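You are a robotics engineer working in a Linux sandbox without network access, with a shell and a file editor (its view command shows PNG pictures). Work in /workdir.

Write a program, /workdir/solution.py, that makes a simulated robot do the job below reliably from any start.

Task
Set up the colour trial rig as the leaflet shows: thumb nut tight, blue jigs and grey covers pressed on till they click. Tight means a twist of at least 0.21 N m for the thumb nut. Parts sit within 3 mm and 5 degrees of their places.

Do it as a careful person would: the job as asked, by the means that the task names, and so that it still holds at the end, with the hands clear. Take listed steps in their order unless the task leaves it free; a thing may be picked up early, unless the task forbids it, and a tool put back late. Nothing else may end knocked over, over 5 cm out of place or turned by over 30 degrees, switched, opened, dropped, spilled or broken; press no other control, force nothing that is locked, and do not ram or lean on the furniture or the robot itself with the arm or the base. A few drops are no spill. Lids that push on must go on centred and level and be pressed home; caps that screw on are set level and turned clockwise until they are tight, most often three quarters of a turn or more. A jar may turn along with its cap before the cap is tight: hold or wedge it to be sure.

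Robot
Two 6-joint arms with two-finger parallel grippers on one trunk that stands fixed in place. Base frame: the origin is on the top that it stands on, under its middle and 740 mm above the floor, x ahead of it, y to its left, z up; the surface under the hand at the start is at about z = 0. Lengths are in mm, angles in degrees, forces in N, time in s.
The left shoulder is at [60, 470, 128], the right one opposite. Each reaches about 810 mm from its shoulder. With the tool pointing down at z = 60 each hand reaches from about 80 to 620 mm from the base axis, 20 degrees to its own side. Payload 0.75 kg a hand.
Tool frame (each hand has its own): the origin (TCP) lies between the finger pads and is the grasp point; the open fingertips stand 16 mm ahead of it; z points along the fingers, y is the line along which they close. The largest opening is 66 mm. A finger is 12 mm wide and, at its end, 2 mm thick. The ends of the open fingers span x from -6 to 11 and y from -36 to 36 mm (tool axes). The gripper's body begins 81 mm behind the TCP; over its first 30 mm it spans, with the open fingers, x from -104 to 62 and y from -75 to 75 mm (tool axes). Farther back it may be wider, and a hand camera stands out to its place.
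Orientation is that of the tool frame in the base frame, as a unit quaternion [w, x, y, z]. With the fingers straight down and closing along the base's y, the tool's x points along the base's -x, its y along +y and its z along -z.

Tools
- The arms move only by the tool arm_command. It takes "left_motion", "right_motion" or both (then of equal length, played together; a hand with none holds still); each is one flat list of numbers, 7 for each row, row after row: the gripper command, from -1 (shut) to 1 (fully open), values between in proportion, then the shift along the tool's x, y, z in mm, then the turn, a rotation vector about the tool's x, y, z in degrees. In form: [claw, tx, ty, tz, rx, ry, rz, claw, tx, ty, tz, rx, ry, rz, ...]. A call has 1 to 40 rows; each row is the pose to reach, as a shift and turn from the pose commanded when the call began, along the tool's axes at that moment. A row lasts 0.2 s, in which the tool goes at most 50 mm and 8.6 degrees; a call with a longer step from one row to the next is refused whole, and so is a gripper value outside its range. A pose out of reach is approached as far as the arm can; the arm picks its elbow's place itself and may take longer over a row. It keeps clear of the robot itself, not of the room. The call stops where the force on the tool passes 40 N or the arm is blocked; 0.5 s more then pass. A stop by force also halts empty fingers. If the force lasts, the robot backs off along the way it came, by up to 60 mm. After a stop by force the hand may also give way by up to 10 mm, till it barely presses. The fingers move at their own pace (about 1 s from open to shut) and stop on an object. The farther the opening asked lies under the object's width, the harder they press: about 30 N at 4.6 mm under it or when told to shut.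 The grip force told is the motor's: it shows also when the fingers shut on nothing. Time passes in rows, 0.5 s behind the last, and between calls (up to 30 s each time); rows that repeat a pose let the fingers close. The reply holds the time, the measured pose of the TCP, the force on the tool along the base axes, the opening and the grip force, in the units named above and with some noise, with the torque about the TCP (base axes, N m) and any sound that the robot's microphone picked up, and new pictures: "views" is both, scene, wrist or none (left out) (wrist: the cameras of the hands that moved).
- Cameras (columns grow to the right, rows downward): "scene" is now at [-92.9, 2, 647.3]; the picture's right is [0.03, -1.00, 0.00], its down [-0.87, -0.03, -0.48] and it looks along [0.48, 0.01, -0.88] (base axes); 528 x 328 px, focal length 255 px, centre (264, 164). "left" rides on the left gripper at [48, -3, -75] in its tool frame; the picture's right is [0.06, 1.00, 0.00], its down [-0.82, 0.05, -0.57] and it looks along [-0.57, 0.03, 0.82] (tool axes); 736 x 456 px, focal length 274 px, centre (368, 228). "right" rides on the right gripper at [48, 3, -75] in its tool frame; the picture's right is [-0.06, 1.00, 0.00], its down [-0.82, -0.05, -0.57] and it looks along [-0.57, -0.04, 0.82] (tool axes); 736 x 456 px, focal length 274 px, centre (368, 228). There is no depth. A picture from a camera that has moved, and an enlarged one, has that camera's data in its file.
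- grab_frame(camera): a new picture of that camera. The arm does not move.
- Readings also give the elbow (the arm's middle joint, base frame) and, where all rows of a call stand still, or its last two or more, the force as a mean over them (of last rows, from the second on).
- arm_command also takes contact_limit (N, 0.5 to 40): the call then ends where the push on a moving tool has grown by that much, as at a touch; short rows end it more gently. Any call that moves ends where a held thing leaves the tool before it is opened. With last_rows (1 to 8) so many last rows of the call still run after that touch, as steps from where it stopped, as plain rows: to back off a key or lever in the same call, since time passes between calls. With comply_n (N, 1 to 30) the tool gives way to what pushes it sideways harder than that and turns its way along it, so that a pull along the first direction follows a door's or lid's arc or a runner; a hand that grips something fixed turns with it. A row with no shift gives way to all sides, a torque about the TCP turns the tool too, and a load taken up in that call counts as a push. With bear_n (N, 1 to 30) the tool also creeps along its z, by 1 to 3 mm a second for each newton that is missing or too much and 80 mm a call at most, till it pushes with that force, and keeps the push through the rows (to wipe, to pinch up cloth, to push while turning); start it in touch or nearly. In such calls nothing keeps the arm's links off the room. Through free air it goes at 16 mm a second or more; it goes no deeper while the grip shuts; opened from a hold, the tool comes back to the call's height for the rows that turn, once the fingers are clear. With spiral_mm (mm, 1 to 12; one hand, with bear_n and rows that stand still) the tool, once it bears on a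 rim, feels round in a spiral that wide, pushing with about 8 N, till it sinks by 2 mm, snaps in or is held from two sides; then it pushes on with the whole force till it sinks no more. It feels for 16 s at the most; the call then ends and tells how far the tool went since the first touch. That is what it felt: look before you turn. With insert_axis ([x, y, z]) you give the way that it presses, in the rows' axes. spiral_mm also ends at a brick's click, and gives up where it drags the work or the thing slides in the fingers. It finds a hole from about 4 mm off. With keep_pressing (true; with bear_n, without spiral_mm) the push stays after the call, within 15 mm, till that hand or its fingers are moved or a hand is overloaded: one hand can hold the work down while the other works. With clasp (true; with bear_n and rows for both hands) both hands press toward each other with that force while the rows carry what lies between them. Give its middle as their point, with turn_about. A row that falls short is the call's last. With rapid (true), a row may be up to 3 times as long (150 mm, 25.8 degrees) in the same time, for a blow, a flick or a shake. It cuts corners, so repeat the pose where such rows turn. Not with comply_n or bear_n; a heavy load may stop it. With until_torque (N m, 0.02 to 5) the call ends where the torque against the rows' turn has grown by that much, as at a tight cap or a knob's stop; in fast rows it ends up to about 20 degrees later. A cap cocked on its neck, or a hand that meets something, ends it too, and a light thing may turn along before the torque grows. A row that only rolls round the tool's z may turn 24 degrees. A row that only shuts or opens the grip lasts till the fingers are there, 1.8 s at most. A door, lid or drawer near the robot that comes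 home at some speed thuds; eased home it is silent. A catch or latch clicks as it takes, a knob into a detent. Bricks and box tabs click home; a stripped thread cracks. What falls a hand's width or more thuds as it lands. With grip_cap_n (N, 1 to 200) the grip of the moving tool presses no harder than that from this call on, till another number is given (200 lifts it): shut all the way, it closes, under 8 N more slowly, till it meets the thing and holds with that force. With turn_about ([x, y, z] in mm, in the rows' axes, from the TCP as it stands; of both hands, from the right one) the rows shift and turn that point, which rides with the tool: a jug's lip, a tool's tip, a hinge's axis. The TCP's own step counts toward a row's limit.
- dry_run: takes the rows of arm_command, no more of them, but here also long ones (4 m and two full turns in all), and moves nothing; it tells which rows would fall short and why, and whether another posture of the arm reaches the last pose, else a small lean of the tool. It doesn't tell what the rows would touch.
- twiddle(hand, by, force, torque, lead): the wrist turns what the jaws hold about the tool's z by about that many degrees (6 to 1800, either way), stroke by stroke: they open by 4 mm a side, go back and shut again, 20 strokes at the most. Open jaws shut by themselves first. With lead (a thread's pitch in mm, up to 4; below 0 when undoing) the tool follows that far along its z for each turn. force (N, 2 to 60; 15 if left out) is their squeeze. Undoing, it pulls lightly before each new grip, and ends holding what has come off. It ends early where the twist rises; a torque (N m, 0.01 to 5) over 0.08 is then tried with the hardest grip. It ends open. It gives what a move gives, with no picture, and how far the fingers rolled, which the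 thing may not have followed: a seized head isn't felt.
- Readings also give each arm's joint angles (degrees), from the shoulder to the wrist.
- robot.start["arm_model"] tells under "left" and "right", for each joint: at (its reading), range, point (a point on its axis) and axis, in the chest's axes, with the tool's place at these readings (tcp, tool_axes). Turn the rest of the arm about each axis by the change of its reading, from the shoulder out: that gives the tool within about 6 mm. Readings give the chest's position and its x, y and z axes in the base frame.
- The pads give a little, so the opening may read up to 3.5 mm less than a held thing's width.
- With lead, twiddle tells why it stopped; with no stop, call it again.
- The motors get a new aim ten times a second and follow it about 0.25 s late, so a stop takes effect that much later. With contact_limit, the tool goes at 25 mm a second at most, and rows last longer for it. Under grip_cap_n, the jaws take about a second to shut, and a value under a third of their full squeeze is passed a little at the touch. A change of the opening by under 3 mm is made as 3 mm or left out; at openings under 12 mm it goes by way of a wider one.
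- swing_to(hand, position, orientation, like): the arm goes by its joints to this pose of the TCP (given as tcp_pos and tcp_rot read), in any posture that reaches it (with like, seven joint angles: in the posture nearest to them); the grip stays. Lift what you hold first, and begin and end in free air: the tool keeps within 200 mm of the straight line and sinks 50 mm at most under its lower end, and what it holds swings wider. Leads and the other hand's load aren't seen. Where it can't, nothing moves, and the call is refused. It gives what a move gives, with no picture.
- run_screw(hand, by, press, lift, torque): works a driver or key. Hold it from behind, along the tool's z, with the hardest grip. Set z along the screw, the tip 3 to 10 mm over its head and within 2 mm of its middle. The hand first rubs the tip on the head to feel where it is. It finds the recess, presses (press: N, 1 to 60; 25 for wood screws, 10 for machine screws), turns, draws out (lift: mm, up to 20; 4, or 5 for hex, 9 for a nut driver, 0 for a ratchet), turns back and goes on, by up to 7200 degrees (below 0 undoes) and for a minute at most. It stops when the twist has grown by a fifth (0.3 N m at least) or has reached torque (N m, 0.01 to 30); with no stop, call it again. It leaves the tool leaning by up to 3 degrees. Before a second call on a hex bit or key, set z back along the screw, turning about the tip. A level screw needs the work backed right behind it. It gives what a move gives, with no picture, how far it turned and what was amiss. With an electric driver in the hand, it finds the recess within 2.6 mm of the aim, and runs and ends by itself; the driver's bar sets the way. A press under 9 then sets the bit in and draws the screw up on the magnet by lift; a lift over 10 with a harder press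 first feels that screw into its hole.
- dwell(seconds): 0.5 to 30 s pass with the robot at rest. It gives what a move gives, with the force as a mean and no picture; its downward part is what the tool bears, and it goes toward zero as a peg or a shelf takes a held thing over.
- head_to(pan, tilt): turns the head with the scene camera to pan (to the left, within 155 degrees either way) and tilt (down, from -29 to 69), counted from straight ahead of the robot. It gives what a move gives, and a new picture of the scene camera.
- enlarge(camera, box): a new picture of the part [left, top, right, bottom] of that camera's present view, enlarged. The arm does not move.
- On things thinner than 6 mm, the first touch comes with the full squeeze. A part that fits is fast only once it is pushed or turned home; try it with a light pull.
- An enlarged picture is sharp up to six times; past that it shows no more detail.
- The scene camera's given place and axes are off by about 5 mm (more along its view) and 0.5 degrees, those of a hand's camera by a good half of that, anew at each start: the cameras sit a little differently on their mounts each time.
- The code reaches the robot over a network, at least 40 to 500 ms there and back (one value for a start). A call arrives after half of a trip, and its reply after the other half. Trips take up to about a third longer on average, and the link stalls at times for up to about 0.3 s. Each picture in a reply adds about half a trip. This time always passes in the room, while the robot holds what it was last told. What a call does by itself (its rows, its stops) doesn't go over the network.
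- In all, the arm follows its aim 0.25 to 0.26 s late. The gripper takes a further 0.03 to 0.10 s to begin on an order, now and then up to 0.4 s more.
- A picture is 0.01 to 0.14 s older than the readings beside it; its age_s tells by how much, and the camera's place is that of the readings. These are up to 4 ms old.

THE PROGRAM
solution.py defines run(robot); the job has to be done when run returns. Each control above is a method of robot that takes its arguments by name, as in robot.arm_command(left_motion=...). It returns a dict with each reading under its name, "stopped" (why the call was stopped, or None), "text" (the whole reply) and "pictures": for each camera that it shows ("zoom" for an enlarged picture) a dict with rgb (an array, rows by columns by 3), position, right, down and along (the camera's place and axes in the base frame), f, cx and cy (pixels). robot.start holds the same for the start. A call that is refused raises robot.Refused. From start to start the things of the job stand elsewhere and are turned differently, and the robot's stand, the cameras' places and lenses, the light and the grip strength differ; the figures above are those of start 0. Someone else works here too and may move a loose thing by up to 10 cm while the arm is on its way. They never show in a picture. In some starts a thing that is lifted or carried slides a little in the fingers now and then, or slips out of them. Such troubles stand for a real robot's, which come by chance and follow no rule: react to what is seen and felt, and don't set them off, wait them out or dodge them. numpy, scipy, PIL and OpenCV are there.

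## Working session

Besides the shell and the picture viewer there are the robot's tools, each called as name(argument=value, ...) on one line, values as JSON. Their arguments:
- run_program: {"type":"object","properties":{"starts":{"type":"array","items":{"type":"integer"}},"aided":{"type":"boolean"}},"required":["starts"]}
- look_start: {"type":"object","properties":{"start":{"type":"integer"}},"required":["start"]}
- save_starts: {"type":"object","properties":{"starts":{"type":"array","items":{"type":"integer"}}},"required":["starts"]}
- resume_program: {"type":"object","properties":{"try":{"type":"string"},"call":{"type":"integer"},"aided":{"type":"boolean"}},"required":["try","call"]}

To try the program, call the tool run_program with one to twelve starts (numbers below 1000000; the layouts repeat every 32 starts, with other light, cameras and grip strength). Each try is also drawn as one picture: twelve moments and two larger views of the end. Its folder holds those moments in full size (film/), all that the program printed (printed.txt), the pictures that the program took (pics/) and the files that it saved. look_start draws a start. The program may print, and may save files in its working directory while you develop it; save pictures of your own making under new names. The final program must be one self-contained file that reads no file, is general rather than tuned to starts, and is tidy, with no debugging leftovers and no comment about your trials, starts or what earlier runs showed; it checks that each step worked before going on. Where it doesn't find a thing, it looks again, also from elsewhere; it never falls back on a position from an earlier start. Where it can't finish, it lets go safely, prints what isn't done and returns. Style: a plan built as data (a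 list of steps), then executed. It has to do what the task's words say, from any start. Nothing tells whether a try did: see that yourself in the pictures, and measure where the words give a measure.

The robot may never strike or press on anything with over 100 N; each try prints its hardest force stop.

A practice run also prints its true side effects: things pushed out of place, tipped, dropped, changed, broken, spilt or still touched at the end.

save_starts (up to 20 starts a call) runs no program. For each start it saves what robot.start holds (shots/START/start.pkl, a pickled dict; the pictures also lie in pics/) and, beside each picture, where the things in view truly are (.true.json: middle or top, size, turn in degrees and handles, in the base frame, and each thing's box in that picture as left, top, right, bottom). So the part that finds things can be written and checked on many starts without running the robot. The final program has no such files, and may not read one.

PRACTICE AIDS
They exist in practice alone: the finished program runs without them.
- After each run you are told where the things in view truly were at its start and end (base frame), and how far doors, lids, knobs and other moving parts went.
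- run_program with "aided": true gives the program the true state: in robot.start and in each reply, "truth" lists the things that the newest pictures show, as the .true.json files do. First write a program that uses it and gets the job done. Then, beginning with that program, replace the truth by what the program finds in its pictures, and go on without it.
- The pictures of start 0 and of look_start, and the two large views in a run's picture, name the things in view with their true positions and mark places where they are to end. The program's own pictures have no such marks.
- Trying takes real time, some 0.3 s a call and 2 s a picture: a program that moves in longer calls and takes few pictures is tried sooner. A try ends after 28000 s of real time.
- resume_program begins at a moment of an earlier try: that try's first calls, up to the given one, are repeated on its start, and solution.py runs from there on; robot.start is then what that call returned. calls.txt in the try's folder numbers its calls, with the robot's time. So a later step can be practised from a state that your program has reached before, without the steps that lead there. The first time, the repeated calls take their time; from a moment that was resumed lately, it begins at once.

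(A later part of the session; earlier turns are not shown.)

```bash
cd /workdir; cat src/g_planning.py
```

```text
# --------------------------------------------------------------------------
# Room to move: obstacles, routes and the choice of grasps
# --------------------------------------------------------------------------

JOINT_REACH = np.array([9, 9, 8, 4, 4, 2])  # about how far the hand goes for a degree of each joint
TIGHT, ROOMY = 1.5, 14.0  # the clearance wanted at the work, and on the way


class Thing:
    def __init__(self, kind, T, merit=0.0):
        self.kind, self.shape, self.merit = kind, kind.shape, merit
        self.T = self.surveyed = T
        self.seat = None
        self.seen_close = False
        self.misses = 0

    @property
    def loose(self):
        return self.seat is None and self.kind in PARTS

    @property
    def doubtful(self):
        return self.loose and not self.seen_close and self.merit < 0.75

    @property
    def middle(self):
        return apply(self.T, self.shape.centre)

    @property
    def cloud(self):
        return apply(self.T, self.shape.cloud)


class Load:
    """A thing in the hand; grip is its pose in the tool's frame, and origin the stance in which it was taken."""

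    def __init__(self, thing, grip, origin=None):
        self.thing, self.shape, self.grip, self.origin = thing, thing.shape, grip, origin


class Obstacles:
    """The table top and a cloud of points to keep away from."""

    def __init__(self, clouds):
        points = np.vstack(clouds)
        self.points = points[np.argsort(points[:, 1])]
        self.y = self.points[:, 1].copy()

    def around(self, points, T, reach):
        """The lowest of some points at pose T, and the obstacles near them, in their own frame."""
        world = apply(T, points)
        low, high = world.min(0) - reach, world.max(0) + reach
        slab = self.points[slice(*np.searchsorted(self.y, (low[1], high[1])))]
        slab = slab[slab[:, 2] > low[2]]
        return low[2] + reach, apply(inv(T), slab[(slab[:, 0] > low[0]) & (slab[:, 0] < high[0])])

    def gap(self, shape, T, reach):
        height, near = self.around(shape.points, T, reach)
        return min(height, shape.gap(near, reach))

    def finger_gap(self, T, opening, reach):
        height, near = self.around(np.vstack(finger_points(opening)), T, reach)
        near[:, 1] = np.abs(near[:, 1]) - opening / 2
        return min(height, FINGER.gap(near, reach))

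    def clearance(self, arm, q, opening, load=None, reach=ROOMY):
        """The room round the fingers and their load; the bulkier parts of the arm need some more.
        Near its own stand the robot may refuse to move, so there the hand counts as having little room."""
        frames = arm.frames(q)
        T = frames[-1]
        return min(self.finger_gap(T, opening, reach), self.gap(PALM, T, reach + 5) - 5,
                   self.gap(LIMB, frames[2], reach + 5) - 5,
                   self.gap(load.shape, T @ load.grip, reach) if load else reach,
                   np.interp(stand_gap(arm, T, opening), (0, 22, 34), (TIGHT, 4, reach + ROOMY)))


STANDS = Obstacles([TRUNK.cloud[np.abs(TRUNK.cloud[:, 1]) > 300]])


def stand_gap(arm, T, opening):
    if np.linalg.norm((T[:3, 3] - 100 * T[:3, 2] - arm.shoulder)[:2]) > 300:
        return np.inf
    near = STANDS.around(np.vstack([*finger_points(opening), PALM.points]), T, 34)[1]
    fingers = np.c_[near[:, 0], np.abs(near[:, 1]) - opening / 2, near[:, 2]]
    return min(PALM.gap(near, 34), FINGER.gap(fingers, 34))


def raised(arm, q, height):
    """A posture with the tool higher, and nearer to the shoulder where the reach calls for it."""
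    T = arm.tool(q)
    inward = unit((arm.shoulder - T[:3, 3]) * (1, 1, 0))
    for pull in (0, 0.3, 0.6, 1, -0.5) if height else ():
        higher = arm.solve(shift(*(height * (UP + pull * inward))) @ T, 2)
        if higher is not None and np.abs(higher - q).max() < 50:
            return higher
    return q


def route(arm, goal, obstacles, opening, margin=ROOMY):
    """Postures to pass on the way to a goal: over the things on the table, and no higher than needed."""
    start = arm.q

    def room(q):
        return obstacles.clearance(arm, q, opening, arm.load, margin)

    def underside(q):
        load = [apply(arm.load.grip, arm.load.shape.points)] if arm.load else []
        return apply(arm.tool(q), np.vstack([*finger_points(opening), PALM.points] + load))[:, 2].min()

    def free(a, b, least):
        shares = np.linspace(0, 1, int(np.abs(b - a) @ JOINT_REACH / 25) + 3)[1:]
        return all(room(a + (b - a) * share) >= least for share in np.random.default_rng(0).permutation(shares))

    leaving, arriving = min(room(start), margin) - 2, min(room(goal), margin) - 2
    near = np.linalg.norm(arm.tool(start)[:3, 3] - arm.tool(goal)[:3, 3]) < 80
    if near and free(start, goal, min(leaving, arriving)):
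        return [goal]
    for level in (100, 130, 165, 205, 250):
        first, last = (raised(arm, q, max(level - underside(q), 0)) for q in (start, goal))
        if free(start, first, leaving) and free(last, goal, arriving) and free(first, last, margin - 2):
            return [first, last, goal]
    way = explore(start, goal, lambda a, b: free(a, b, min(leaving, arriving)))
    if way is None:
        raise Trouble("no free way for the %s arm" % arm.name)
    return way


def explore(start, goal, free):
    """Grows trees of free moves from both ends till they meet. Returns the shortened way, or None."""
    rng, trees = np.random.default_rng(0), ([[start]], [[goal]])

    def nearest(tree, q):
        return min(tree, key=lambda branch: np.abs(branch[-1] - q) @ JOINT_REACH)

    for turn in range(1200):
        aim = start + (goal - start) * rng.uniform(-0.1, 1.1, 6) + rng.normal((0, -15, 0, 0, 0, 0), (14, 14, 18, 18, 18, 18))
        aim = np.clip(aim, np.r_[JOINT_LOW[:4] + 5, 20, -170], JOINT_HIGH - 5)
        branch = nearest(trees[turn % 2], aim)
        q = branch[-1] + (aim - branch[-1]) * min(1, 200 / (np.abs(aim - branch[-1]) @ JOINT_REACH))
        if free(branch[-1], q):
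            trees[turn % 2].append(branch + [q])
            other = nearest(trees[1 - turn % 2], q)
            if free(q, other[-1]):
                way, short = (branch + [q] + other[::-1])[::1 - turn % 2 * 2], []
                while len(way) > 1:
                    way = way[next(k for k in range(len(way) - 1, 0, -1) if k == 1 or free(way[0], way[k])):]
                    short.append(way[0])
                return short
    return None


def strain(q):
    """What speaks against a posture: a stretched elbow, and a wrist near its limits."""
    return (max(0, 55 - q[2]) / 10 + max(0, q[2] - 155) / 10 + abs(q[3]) / 50 + (q[5] / 130) ** 2
            + max(0, q[4] - 112) / 10 + max(0, 35 - q[4]) / 10)


class Stance:
    """The hand at a thing: where it grips, and where it hovers empty and loaded."""

    def __init__(self, arm, grasp, place, opening, empty, loaded, cost):
        self.arm, self.grasp, self.place, self.opening = arm, grasp, place, opening
        self.empty, self.loaded, self.cost, self.tool = empty, loaded, cost, place @ grasp.T

    def way(self, hover):
        """The shift from the grip to a hover."""
        return self.arm.tool(hover)[:3, 3] - self.tool[:3, 3]


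def stance(arm, thing, grasp, place, obstacles, lift=0.0, limit=np.inf):
    """Plans a grasp of a thing at a place, which it has to leave straight up by lift. None if there is no room."""
    T = place @ grasp.T
    q = arm.solve(T)
    if q is None or strain(q) >= limit:
        return None
    gaps = {grasp.width + spare: obstacles.clearance(arm, q, grasp.width + spare, reach=6) for spare in (14, 8)}
    opening = max(gaps, key=lambda width: min(gaps[width], 3) + width / 100)
    if gaps[opening] < TIGHT:
        return None
    itself, load = Obstacles([apply(place, thing.shape.cloud)]), Load(thing, inv(grasp.T))

    def hover(direction, least, clear):
        for distance in range(15, 170, 15):
            there = arm.solve(shift(*(direction * distance)) @ T, 3)
            if there is None or np.abs(there - q).max() > 50 or obstacles.clearance(arm, there, opening, reach=2) < TIGHT:
                return None
            if distance >= least and clear(there) >= ROOMY - 2:
                return there
        return None

    empty = hover(-T[:3, 2], 60, lambda there: min(o.clearance(arm, there, opening) for o in (obstacles, itself)))
    if empty is None:
        return None
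    inward = unit((arm.shoulder - T[:3, 3]) * (1, 1, 0))
    for slant in (0, 0.35) if lift == 0 and place[2, 3] < 45 else (0,):
        loaded = q if lift is None else hover(unit(UP + slant * inward), lift + 15,
                                              lambda there: obstacles.clearance(arm, there, grasp.width, load))
        if loaded is not None:
            cost = max(strain(q), strain(loaded)) + (6 - gaps[opening]) / 3 + (opening < grasp.width + 10) / 2
            return Stance(arm, grasp, place, opening, empty, loaded, cost + 6 * slant + 3 * arm.sameness(T))
    return None


def best_stance(arm, thing, grasp, places, obstacles, lift=0.0, limit=np.inf):
    """The cheapest stance at any of some (pose, cost) places."""
    hand = apply(grasp.T, np.vstack([*finger_points(grasp.width + 8), PALM.points]))
    rows = np.array([place[2] for place, _ in places])
    upright = (rows[:, :3] @ grasp.T[:3, 2] < -0.25) & ((hand @ rows[:, :3].T).min(0) + rows[:, 3] > TIGHT)
    postures = [(arm.solve(place @ grasp.T), place, cost) for (place, cost), ok in zip(places, upright) if ok and cost < limit]
    best = None
    for _, place, cost in sorted((p for p in postures if p[0] is not None), key=lambda p: strain(p[0]) + p[2]):
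        found = stance(arm, thing, grasp, place, obstacles, lift, limit - cost)
        if found and found.cost + cost < limit:
            found.cost += cost
            best, limit = found, found.cost
    return best


def alike(kind, T):
    """The poses in which a thing looks as it does at T, at no cost."""
    return [(T @ rz(yaw), 0.0) for yaw in kind.turns]


EASY = {True: 7.5, False: 14.0}  # the most that a good move costs, to the rig or to the table
Move = collections.namedtuple("Move", "thing pick put cost final")


class Destination:
    """Some (pose, cost) places for a thing; it remembers the best stance there for each arm and grasp."""

    def __init__(self, thing, places, obstacles, lift=0.0, final=False):
        self.thing, self.obstacles, self.final = thing, obstacles, final
        self.grasps = sorted((g for g in thing.kind.grasps if places and not (final and g.rough)), key=lambda g: g.cost)
        self.stance = functools.cache(lambda arm, grasp: best_stance(arm, thing, grasp, places, obstacles, lift))

    def move(self, arms, T, limit=np.inf):
        """The best move that brings the thing here from pose T, or None."""
        thing, places, best = self.thing, alike(self.thing.kind, T), None
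        for grasp, arm in itertools.product(self.grasps, arms):
            pick = grasp.cost < limit and best_stance(arm, thing, grasp, places, self.obstacles, 0, limit - grasp.cost)
            put = pick and self.stance(arm, grasp)
            if put and grasp.cost + pick.cost + put.cost < limit:
                limit = grasp.cost + pick.cost + put.cost
                best = Move(thing, pick, put, limit, self.final)
        return best


def free_spots(thing, obstacles, rig):
    """A few roomy points of the table, near both the thing and the rig, with their costs."""
    x, y = rig.T[:2, 3]
    spots = np.mgrid[130:500:20, y - 390:y + 390:20].reshape(2, -1).T
    room = cKDTree(obstacles.points[:, :2]).query(spots)[0] - thing.shape.radius
    cost = np.maximum(60 - room, 0) / 15 + np.linalg.norm(spots - thing.middle[:2], axis=1) / 300
    cost += np.linalg.norm(spots - (x - 80, y), axis=1) / 200
    hidden = (spots[:, 0] > x) & (np.abs(spots[:, 1] - y) < 190)
    chosen = []
    for k in np.argsort(cost):
        if room[k] > 8 and not hidden[k] and all(np.linalg.norm(spots[k] - spots[j]) > 110 for j in chosen):
            chosen.append(k)
    return [(spots[k], cost[k]) for k in chosen[:5]]


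LETTING_GO = ((0, 0), (0, 9), (12, 0), (-12, 0), (22, 0), (-22, 0), (27, 3), (-27, 3))  # lean, and height over the table


def releases(thing, spots, tilts, ways=LETTING_GO):
    """Poses at some spots from which the thing, let go, comes to lie with one of the tilts, the first if it can be."""
    shape = thing.shape
    lies = [(shift(z=height) @ toppled(tilt + lean, shape) @ rz(spin), abs(lean) / 10 + height ** 0.5 - 2.5 * gain)
            for gain, tilt in enumerate(reversed(tilts)) for lean, height in ways
            if thing.kind.lie(rx(tilt + lean)) == tilt for spin in ((90, -90) if shape.round else (0,))]
    return [(shift(*spot) @ rz(yaw) @ T, cost + extra) for spot, cost in spots
            for yaw in range(0, 360, 30) for T, extra in lies]


def righting(thing, spots, obstacles):
    """The destination at which a thing comes to lie in a handier way than now."""
    tilts = thing.kind.tilts
    return Destination(thing, releases(thing, spots, tilts[:tilts.index(thing.kind.lie(thing.T))]), obstacles)


def restaging(arms, thing, spots, obstacles, onward):
    """The destination at which a thing lies as it does now, but can go on to one of the onward destinations."""
    places, known = [], {}
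    for place, cost in releases(thing, spots, [thing.kind.lie(thing.T)], LETTING_GO[:1]):
        key = tuple(np.r_[place[:2, 3], 10 * place[:3, 2], 10 * place[:3, 0] * (not thing.shape.round)].round())
        if key not in known:
            known[key] = next(filter(None, (d.move(arms, place, EASY[d.final]) for d in onward)), None)
        if known[key]:
            places.append((place, cost + known[key].cost))
    return Destination(thing, places, obstacles)


def lying_over(thing, T, others):
    """Those of the others that a thing at pose T would meet when it is lifted."""
    raised = [inv(shift(z=height) @ T) for height in range(4, 120, 4)]
    near = [t for t in others if t is not thing
            and np.linalg.norm((t.middle - apply(T, thing.shape.centre))[:2]) < t.shape.radius + thing.shape.radius]
    return [t for t in near if t.middle[2] > T[2, 3] - 15
            and any(thing.shape.gap(apply(back, t.cloud), 0) < -(1 if thing.kind is SHIELD else 2.5) for back in raised)]
```

```bash
cd /workdir; cat src/i_cell.py src/j_skills.py
```

```text
# --------------------------------------------------------------------------
# The work cell: what is known about it, and looking at it with the hands
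# --------------------------------------------------------------------------


WALL = np.mgrid[FAR_EDGE:FAR_EDGE + 1, -900:900:12, 8:400:12].reshape(3, -1).T

SEARCH_ROUND = ((0, 0), (150, 0), (0, -200), (220, -330), (0, -480), (-170, -330), (-170, 0), (0, 200), (-170, 280),
                (220, 300), (0, 520), (0, -680))  # points of the table to look at for a lost thing, counted from the rig


def farthest_apart(postures, count):
    """A varied choice of postures, in an order that is short to go through."""
    Q, weights = np.array(postures), np.array([2, 2, 1.5, 1, 1.3, 0.5])
    chosen = [np.abs(Q - np.median(Q, 0)).sum(1).argmin()]
    while len(chosen) < min(count, len(Q)):
        chosen.append(np.min([np.linalg.norm((Q - Q[k]) * weights, axis=1) for k in chosen], 0).argmax())
    order = [chosen.pop(0)]
    while chosen:
        order.append(chosen.pop(np.argmin([np.abs(Q[k] - Q[order[-1]]).max() for k in chosen])))
    return Q[order]


class Cell:
    def __init__(self, robot, seats):
        self.robot, self.seats = robot, seats
        self.arms = [Arm(robot, "left"), Arm(robot, "right")]
        self.things, self.rig, self.clutter = [], None, np.zeros((0, 3))
        self.upset = set()  # kinds of which a thing may have fallen over
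        self.at_work, self.sightings = None, []
        self.scene, self.scene_error = None, np.eye(4)

    # What is where

    def standing(self):
        """The things that are in no hand."""
        held = [arm.load.thing for arm in self.arms if arm.load]
        return [t for t in self.things if t not in held]

    def forget(self, thing):
        """Gives up what is known of a thing, which may have fallen anywhere."""
        self.upset.add(thing.kind)
        self.things = [t for t in self.things if t is not thing]

    @property
    def clicks(self):
        return sum(arm.clicks for arm in self.arms)

    def loose(self, kind=None):
        return [t for t in self.standing() if t.loose and kind in (None, t.kind)]

    def obstacles(self, *ignored):
        wall = [WALL + (t.T[0, 3], 0, 0) for t in self.things if t.kind is LEAFLET]
        return Obstacles([self.clutter, TRUNK.cloud] + wall + [t.cloud for t in self.standing() if t not in ignored])

    def neighbours(self, thing):
        return [(t.shape, t.T) for t in self.standing() if t is not thing and t.kind is not LEAFLET
                and np.linalg.norm(t.middle - thing.middle) < t.shape.radius + thing.shape.radius + 60]

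    # Moving about

    @staticmethod
    def parking(arm):
        return arm.solve(shift(200, -520 * arm.side, 300) @ DOWN)

    def park(self):
        if self.at_work:
            self.travel(self.at_work, self.parking(self.at_work))
            self.at_work = None

    def travel(self, arm, goal, opening=None, margin=ROOMY):
        """Takes an arm to a posture, with the other one out of its way."""
        if self.at_work is not arm:
            self.park()
            self.at_work = arm
        widest = arm.width if arm.load else max(arm.width, opening or 0)
        arm.sweep(route(arm, goal, self.obstacles(), widest, margin), opening=opening)

    def viewpoints(self, arm, target, distance, tilts, margin):
        """Postures in free air from which the hand's camera sees a point."""
        obstacles, postures = self.obstacles(), []
        for azimuth, tilt, roll in itertools.product(range(0, 360, 30), tilts, range(0, 360, 45)):
            q = arm.solve(gazing(arm, target, distance, azimuth, tilt, roll), 8)
            if (q is not None and abs(q[3]) < 80 and abs(q[5]) < 150
                    and obstacles.clearance(arm, q, FULL_OPENING, reach=margin) >= margin):
                postures.append(q)
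        return postures

    def visit(self, thing, count):
        """Takes a hand to places from which a thing shows well, at a slant, and yields it at each."""
        points, others = thing.cloud[::len(thing.cloud) // 40 + 1], self.neighbours(thing) + [(TRUNK, np.eye(4))]
        options, visited = [], []
        for arm in self.arms:
            for q in self.viewpoints(arm, thing.middle, 190, (35, 50), 25):
                eye = (arm.tool(q) @ arm.mount)[:3, 3]
                met = np.min([shape.entry(T, eye, unit(points - eye))[0] for shape, T in others], 0)
                hidden = np.mean(met < np.linalg.norm(points - eye, axis=1) - 8)
                cost = 10 * hidden + strain(q) + (arm is not self.at_work) + 3 * arm.sameness(arm.tool(q))
                options.append((cost, arm, q, eye))
        for _, arm, q, eye in sorted(options, key=lambda option: option[0]):
            if len(visited) < count and all(np.linalg.norm(eye - other) > 90 for other in visited):
                visited.append(eye)
                arm.tried.append(arm.tool(q))
                self.travel(arm, q, FULL_OPENING)
                yield arm

    # Looking with the scene camera

    def scene_view(self):
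        view = View(self.scene, camera_pose(self.scene) @ self.scene_error)
        view.screens = [(TRUNK, np.eye(4))] + [limb for arm in self.arms for limb in arm.limbs()]
        return view

    def survey(self, pan=0):
        self.park()
        overview = self.robot.head_to(pan=pan, tilt=58)["pictures"]["scene"]
        tiles = [self.robot.enlarge(camera="scene", box=tile)["pictures"]["zoom"] for tile in TILES]
        self.scene = stitched(overview, tiles)
        self.read_scene()

    def read_scene(self):
        view = self.scene_view()
        missing = {kind: 1 for kind in FIXTURES if not any(t.kind is kind for t in self.things)}
        if missing:
            self.things += find(Overhead(view, self.things), missing, self.things)
            self.rig = next((t for t in self.things if t.kind is BASE), None)
        self.clutter = self.take_stock(view).clutter([t for t in self.things if not t.doubtful])

    def align_scene(self):
        """Corrects the scene camera's place, so that it shows the rig where the hands found it."""
        view = self.scene_view()
        given, points = view.T, corners((-85, 85), (-85, 85), [30])
        pixels = view.project(apply(self.rig.surveyed, points))

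        def misfit(twist):
            view.T = given @ from_twist(twist)
            return np.r_[(view.project(apply(self.rig.T, points)) - pixels).ravel() / 0.5, twist / (4, 4, 7, 0.5, 0.5, 0.5)]

        self.scene_error = from_twist(least_squares(misfit, np.zeros(6)).x)
        self.things = [self.rig]
        self.read_scene()

    def take_stock(self, view, centre=None, radius=np.inf):
        """Brings the loose things up to date: all of them, or those that a hand sees round a point."""
        close = centre is not None
        old = [t for t in self.loose() if not close or np.linalg.norm(t.middle - centre) < radius]
        known = [t for t in self.standing() if t not in old]
        flat = Overhead(view, known)
        region = np.linalg.norm(GRID - view.on_level(view.project(centre), 0), axis=2) < radius if close else BENCH
        self.things = [t for t in self.things if t not in old]
        wanted = {kind: kind.count - sum(t.kind is kind for t in self.things) for kind in PARTS}
        found = find(flat, wanted, known, region, self.upset, old)
        if not close:
            astray = {kind: wanted[kind] - sum(t.kind is kind for t in found) for kind in PARTS if kind in self.upset}
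            found += find(flat, astray, known + found, ~BENCH, self.upset)
        for new in found:
            same = [t for t in old if t.kind is new.kind and np.linalg.norm(t.middle - new.middle) < 25]
            thing = min(same, key=lambda t: np.linalg.norm(t.middle - new.middle), default=new)
            if close or not thing.seen_close or np.linalg.norm(thing.middle - new.middle) > 8:
                thing.T, thing.seen_close = new.T, close
            thing.merit = new.merit
            self.things.append(thing)
            if not thing.doubtful:
                self.clutter = self.clutter[np.hypot(*(self.clutter - thing.middle).T[:2]) > thing.shape.radius + 15]
            old = [t for t in old if t is not thing]
        for thing in old:
            if not flat.refutes(thing) and sum(t.kind is thing.kind for t in self.things) < thing.kind.count:
                thing.merit = 0.0
                self.things.append(thing)
        return flat

    # Looking with the hands

    def view(self, arm):
        view = hand_view(arm, arm.picture())
        view.screens = [(TRUNK, np.eye(4))] + ([(arm.load.shape, arm.pose @ arm.load.grip)] if arm.load else [])
        return view

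    def calibrate(self, arm):
        """Looks at the base from many sides, to learn where the hand and its camera truly are."""
        for q in farthest_apart(self.viewpoints(arm, apply(self.rig.T, (0, 0, 30)), 250, (10, 25, 40), 45), 9):
            self.travel(arm, q, FULL_OPENING, margin=35)
            view = self.view(arm)
            found = seek_landmark(BASE.shape, self.rig.T, view, 20 if arm.calibrated else 46)
            if found.support > 0.65:
                self.sightings.append(Sighting(arm, arm.joints, self.rig, view, found))
                adjust(self.arms, self.sightings)
                arm.calibrated = sum(s.arm is arm for s in self.sightings) >= 3

    def look_for(self, thing, arm):
        """Looks at a loose thing from where the hand is. Returns whether it is there."""
        view, centre = self.view(arm), thing.middle
        for radius in (thing.shape.radius + 65, 200):
            self.take_stock(view, centre, radius)
            if thing in self.things:
                return thing.merit > 0
        return False

    def examine(self, things):
        """Takes a hand's camera to each of some loose things, and forgets those that it does not find."""
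        for thing in things:
            if thing in self.things and not any(self.look_for(thing, arm) or thing not in self.things
                                                for arm in self.visit(thing, 2)):
                self.forget(thing)

    def examine_doubtful(self):
        self.examine([t for t in self.things if t.doubtful])

    def search(self, kind):
        """Looks for a loose thing of a kind: with the scene camera, and then all over the table with the hands'."""
        self.upset.add(kind)
        self.survey()
        self.examine_doubtful()
        for x, y in SEARCH_ROUND:
            target = self.rig.T[:3, 3] + (x, y, 0)
            postures = [(arm, q) for arm in self.arms for q in self.viewpoints(arm, target, 300, (0, 15, 30), 25)]
            if postures and not self.loose(kind):
                arm, q = min(postures, key=lambda option: strain(option[1]) + 5 * option[0].tool(option[1])[2, 2])
                self.travel(arm, q, FULL_OPENING)
                self.take_stock(self.view(arm), target, 240)

    def drift(self, view):
        """The small move that takes the rig from where it is known to where this view shows it."""
        members = [t for t in self.things if t is self.rig or (t.seat and t.kind not in (JIG, COVER))]
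        assembly = joined([(t.shape, inv(self.rig.T) @ t.T) for t in members])
        others = [(t.shape, t.T) for t in self.things if t.seat and t not in members]
        found = fit(assembly, self.rig.T, [view], (1.5, 1.5, 1, 0.25, 0.25, 0.3), (8, 5, 4, 3, 3), others)
        return found.T @ inv(self.rig.T)

    def refit(self, thing, view, sigma, T=None):
        """Fits a thing near its known pose, or near T."""
        return fit(thing.shape, thing.T if T is None else T, [view], sigma, (12, 8, 6, 4, 3, 3), self.neighbours(thing))

    def check_grip(self, arm, view):
        """Measures how the load lies in the hand; it may have slid along the pads, or swung or rolled between them."""
        load, tool, view.screens = arm.load, arm.pose, []

        def measured(T):
            return fit(load.shape, T, [view], (2, 0.6, 2, 1, 3, 1), (12, 8, 6, 4, 3, 3), frame=tool)

        down = -tool[2, :3] * (1, 0, 1)
        slides = [tool @ from_twist(np.r_[down * mm, 0, turn, 0]) @ inv(tool)
                  for mm in (0, 4, 8) for turn in (0, -9, 9, -18, 18)]
        rolls = (0, -7, 7, -14, 14, -21, 21) if load.thing.kind in (SHIELD, JIG) else (0,)
        found = measured(tool @ load.grip)
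        for changes in (zip(slides[:1] * 6, rolls[1:]), zip(slides[1:], [0] * 14), itertools.product(slides[1:], rolls[1:])):
            if found.support < 0.8:
                best = max((measured(slide @ tool @ load.grip @ rz(roll)) for slide, roll in changes),
                           key=lambda other: other.support, default=found)
                found = best if best.support > found.support + 0.06 else found
        if found.support < 0.5:
            raise Trouble("the %s lies badly in the hand" % load.thing.kind.name)
        load.grip = inv(tool) @ found.T
        view.screens = [(TRUNK, np.eye(4)), (load.shape, found.T)]
        return found
# --------------------------------------------------------------------------
# Taking things and putting them down
# --------------------------------------------------------------------------


def takeable(arms, thing, obstacles, limit=np.inf):
    return any(best_stance(arm, thing, grasp, alike(thing.kind, thing.T), obstacles, 0, limit - grasp.cost)
               for grasp in thing.kind.grasps for arm in arms)


def clearing(cell, things):
    """A move that takes one of some things out of the way, or None."""
    for thing in things:
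        obstacles = cell.obstacles(thing)
        spots = [s for s in free_spots(thing, obstacles, cell.rig) if np.linalg.norm(s[0] - thing.middle[:2]) > 90]
        as_it_lies = Destination(thing, releases(thing, spots, [thing.kind.lie(thing.T)]), obstacles)
        move = righting(thing, spots, obstacles).move(cell.arms, thing.T) or as_it_lies.move(cell.arms, thing.T)
        if move:
            return move
    return None


def hemmed_in(cell):
    """The loose things that the hands could not take once the rig has grown up to their turn."""
    found, grown_up = [], []
    for kind, group in itertools.groupby(cell.seats, lambda seat: seat.kind):
        grown_up += [apply(cell.rig.T @ seat.T, kind.shape.cloud) for seat in group]
        fixed = Obstacles(grown_up + [TRUNK.cloud] + [t.cloud for t in cell.things if not t.loose])
        found += [t for t in cell.loose(kind)
                  if np.linalg.norm(t.middle - cell.rig.middle) < 260 and not takeable(cell.arms, t, fixed, 6)]
    return found


def next_move(cell, kind, goals, lift):
    """The best move toward getting a thing of a kind to one of the goals: straight there, or by way of the table."""
    arms, loose = cell.arms, cell.loose()
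    on_rig = lying_over(Thing(kind, goals[0][0]), goals[0][0], loose) + lying_over(cell.rig, cell.rig.T, loose)
    in_the_way = [t for t in on_rig if t.kind is not kind]
    covered = {t: lying_over(t, t.T, loose) for t in [t for t in on_rig if t.kind is kind][:1] or cell.loose(kind)}
    things = [t for t in covered if not covered[t]]
    move = clearing(cell, in_the_way or ([] if things else sum(covered.values(), [])))
    if move:
        return move

    def options(thing):
        """Ways to move a thing, the shortest first."""
        obstacles = cell.obstacles(thing)
        direct = Destination(thing, goals, obstacles, lift, final=True)
        yield direct.move(arms, thing.T, EASY[True])
        spots = free_spots(thing, obstacles, cell.rig)
        righted = righting(thing, spots, obstacles)
        yield righted.move(arms, thing.T, EASY[False])
        yield restaging(arms, thing, spots, obstacles, (direct, righted)).move(arms, thing.T) if takeable(
            arms, thing, obstacles) else None
        yield direct.move(arms, thing.T) or righted.move(arms, thing.T)

    things = things or list(covered)
    for moves in zip(*map(options, things)):
        if any(moves):
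            return min(filter(None, moves), key=lambda m: m.cost - m.thing.seen_close + 3 * (m.thing.merit == 0))
    for thing in things:
        move = clearing(cell, sorted((t for t in loose if t is not thing and np.linalg.norm(t.middle - thing.middle) < 130),
                                     key=lambda t: np.linalg.norm(t.middle - thing.middle)))
        if move:
            return move
    return None


def close_in(arm, T, back):
    """Goes to the tool pose T along the fingers, from that far back."""
    arm.settle(T @ shift(z=12 - back), 2, 3)
    arm.glide(T @ shift(z=-14), 12)
    arm.settle(T @ shift(z=-12), 2, 5, 2)
    arm.glide(T, 5)
    arm.settle(T, 1.2, 0.9, 3)


def grip(thing, pick):
    """Shuts the fingers on a thing, coming from the stance's hover."""
    arm = pick.arm
    close_in(arm, pick.tool, np.linalg.norm(pick.way(pick.empty)))
    arm.set_opening(0)
    if not -6 < arm.width - pick.grasp.width < 3:
        raise Trouble("the %s was missed" % thing.kind.name)
    arm.load = Load(thing, inv(pick.grasp.T), pick)


def confirmed(cell, move):
    """Looks at the thing from the hover. Returns the move fitted to what is seen, or None if it has to be planned anew."""
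    thing, pick = move.thing, move.pick
    cell.travel(pick.arm, pick.empty, pick.opening)
    if not cell.look_for(thing, pick.arm):
        pick.arm.tried.append(pick.tool)
        thing.misses += 1
        if thing.misses > 2:
            cell.forget(thing)
        return None
    place = min((T for T, _ in alike(thing.kind, thing.T)), key=lambda T: np.abs(T - pick.place)[:3, :3].sum())
    change = to_twist(inv(pick.place) @ place)
    if np.linalg.norm(change[:3]) > 15 or np.linalg.norm(change[3:]) > 12:
        return None
    pick = stance(pick.arm, thing, pick.grasp, place, cell.obstacles(thing))
    if pick and abs(pick.opening - pick.arm.opening) > 2:
        pick.arm.set_opening(pick.opening)
    return pick and move._replace(pick=pick)


def let_go(put):
    """Opens the fingers and draws them back."""
    arm = put.arm
    if arm.load:
        arm.load.thing.T = arm.pose @ arm.load.grip
    arm.set_opening(put.opening)
    arm.load = None
    arm.draw(put.way(put.empty))


def set_down(cell, put):
    """Lays the load on the table and looks how it has come to lie."""
    arm, load, thing = put.arm, put.arm.load, put.arm.load.thing
    cell.travel(arm, put.loaded)
    with contextlib.suppress(Trouble):
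        cell.check_grip(arm, cell.view(arm))
    lowest = [apply(place, thing.shape.points)[:, 2].min() for place in (put.place, put.tool @ load.grip)]
    T = shift(z=lowest[0] - lowest[1]) @ put.tool
    arm.glide(shift(z=6) @ T, 10)
    arm.glide(shift(z=-0.5) @ T, 4, free=False)
    let_go(put)
    lie = thing.kind.lie(thing.T)
    cell.upset |= {thing.kind} if lie not in thing.kind.usual else set()
    level = min((rx(lie) @ rz(yaw) for yaw in thing.kind.turns), key=lambda R: angle_between(R[2, :3], thing.T[2, :3]))
    foot = min(apply(thing.T, thing.shape.points), key=lambda point: point[2])
    thing.T = about(foot, swing(thing.T[:3, :3] @ level[2, :3], UP)) @ thing.T
    thing.T = shift(z=-apply(thing.T, thing.shape.points)[:, 2].min()) @ thing.T
    cell.look_for(thing, arm)


def carry_out(cell, move):
    """Takes a thing up, and puts it down again unless the move is final. Returns whether it was where it was expected."""
    move = confirmed(cell, move)
    if move is None:
        return False
    thing, pick, arm = move.thing, move.pick, move.pick.arm
    arm.tried.append(pick.tool)
    grip(thing, pick)
    cell.check_grip(arm, cell.view(arm))
    arm.draw(pick.way(pick.loaded))
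    arm.tried.append(move.put.tool)
    if not move.final:
        set_down(cell, move.put)
    return True


def fetch(cell, kind, goals, lift):
    """Takes up a thing of a kind so that it can go to one of the goals. Returns the stance for that."""
    for _ in range(12):
        cell.examine_doubtful()
        if not cell.loose(kind):
            cell.search(kind)
        if not cell.loose(kind):
            raise Trouble("no %s is to be seen" % kind.name)
        move = next_move(cell, kind, goals, lift)
        if move is None:
            cell.examine(cell.loose(kind))
            move = next_move(cell, kind, goals, lift)
        if move is None:
            raise Trouble("no way to take a %s" % kind.name)
        if carry_out(cell, move) and move.final:
            return move.put
    raise Trouble("no %s could be taken up" % kind.name)


def make_safe(cell):
    """After a trouble: puts a load back where it was taken from, even one held by an edge, and draws the hand clear."""
    arm = cell.at_work
    if arm is None:
        return
    if arm.holds():
        rise(cell, arm, UP)
        set_down(cell, arm.load.origin)
    elif arm.load:
        if arm.width > THINNEST:
            rise(cell, arm, UP)
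            cell.travel(arm, arm.load.origin.loaded)
            arm.set_opening(arm.load.origin.opening)
        cell.forget(arm.load.thing)
        arm.load = None
    elif arm.squeeze > 5:
        arm.set_opening(arm.width + 10)
    rise(cell, arm, -arm.pose[:3, 2])


def rise(cell, arm, direction):
    """Moves in a straight line till the hand and its load are in free air."""
    obstacles, goal = cell.obstacles(), None
    for distance in range(0, 130, 10):
        q = arm.solve(shift(*(direction * distance)) @ arm.pose, 1)
        if q is None:
            break
        goal = arm.tool(q)
        if obstacles.clearance(arm, q, arm.width, arm.load) >= ROOMY:
            break
    if goal is not None:
        arm.glide(goal, 8, free=False)
```

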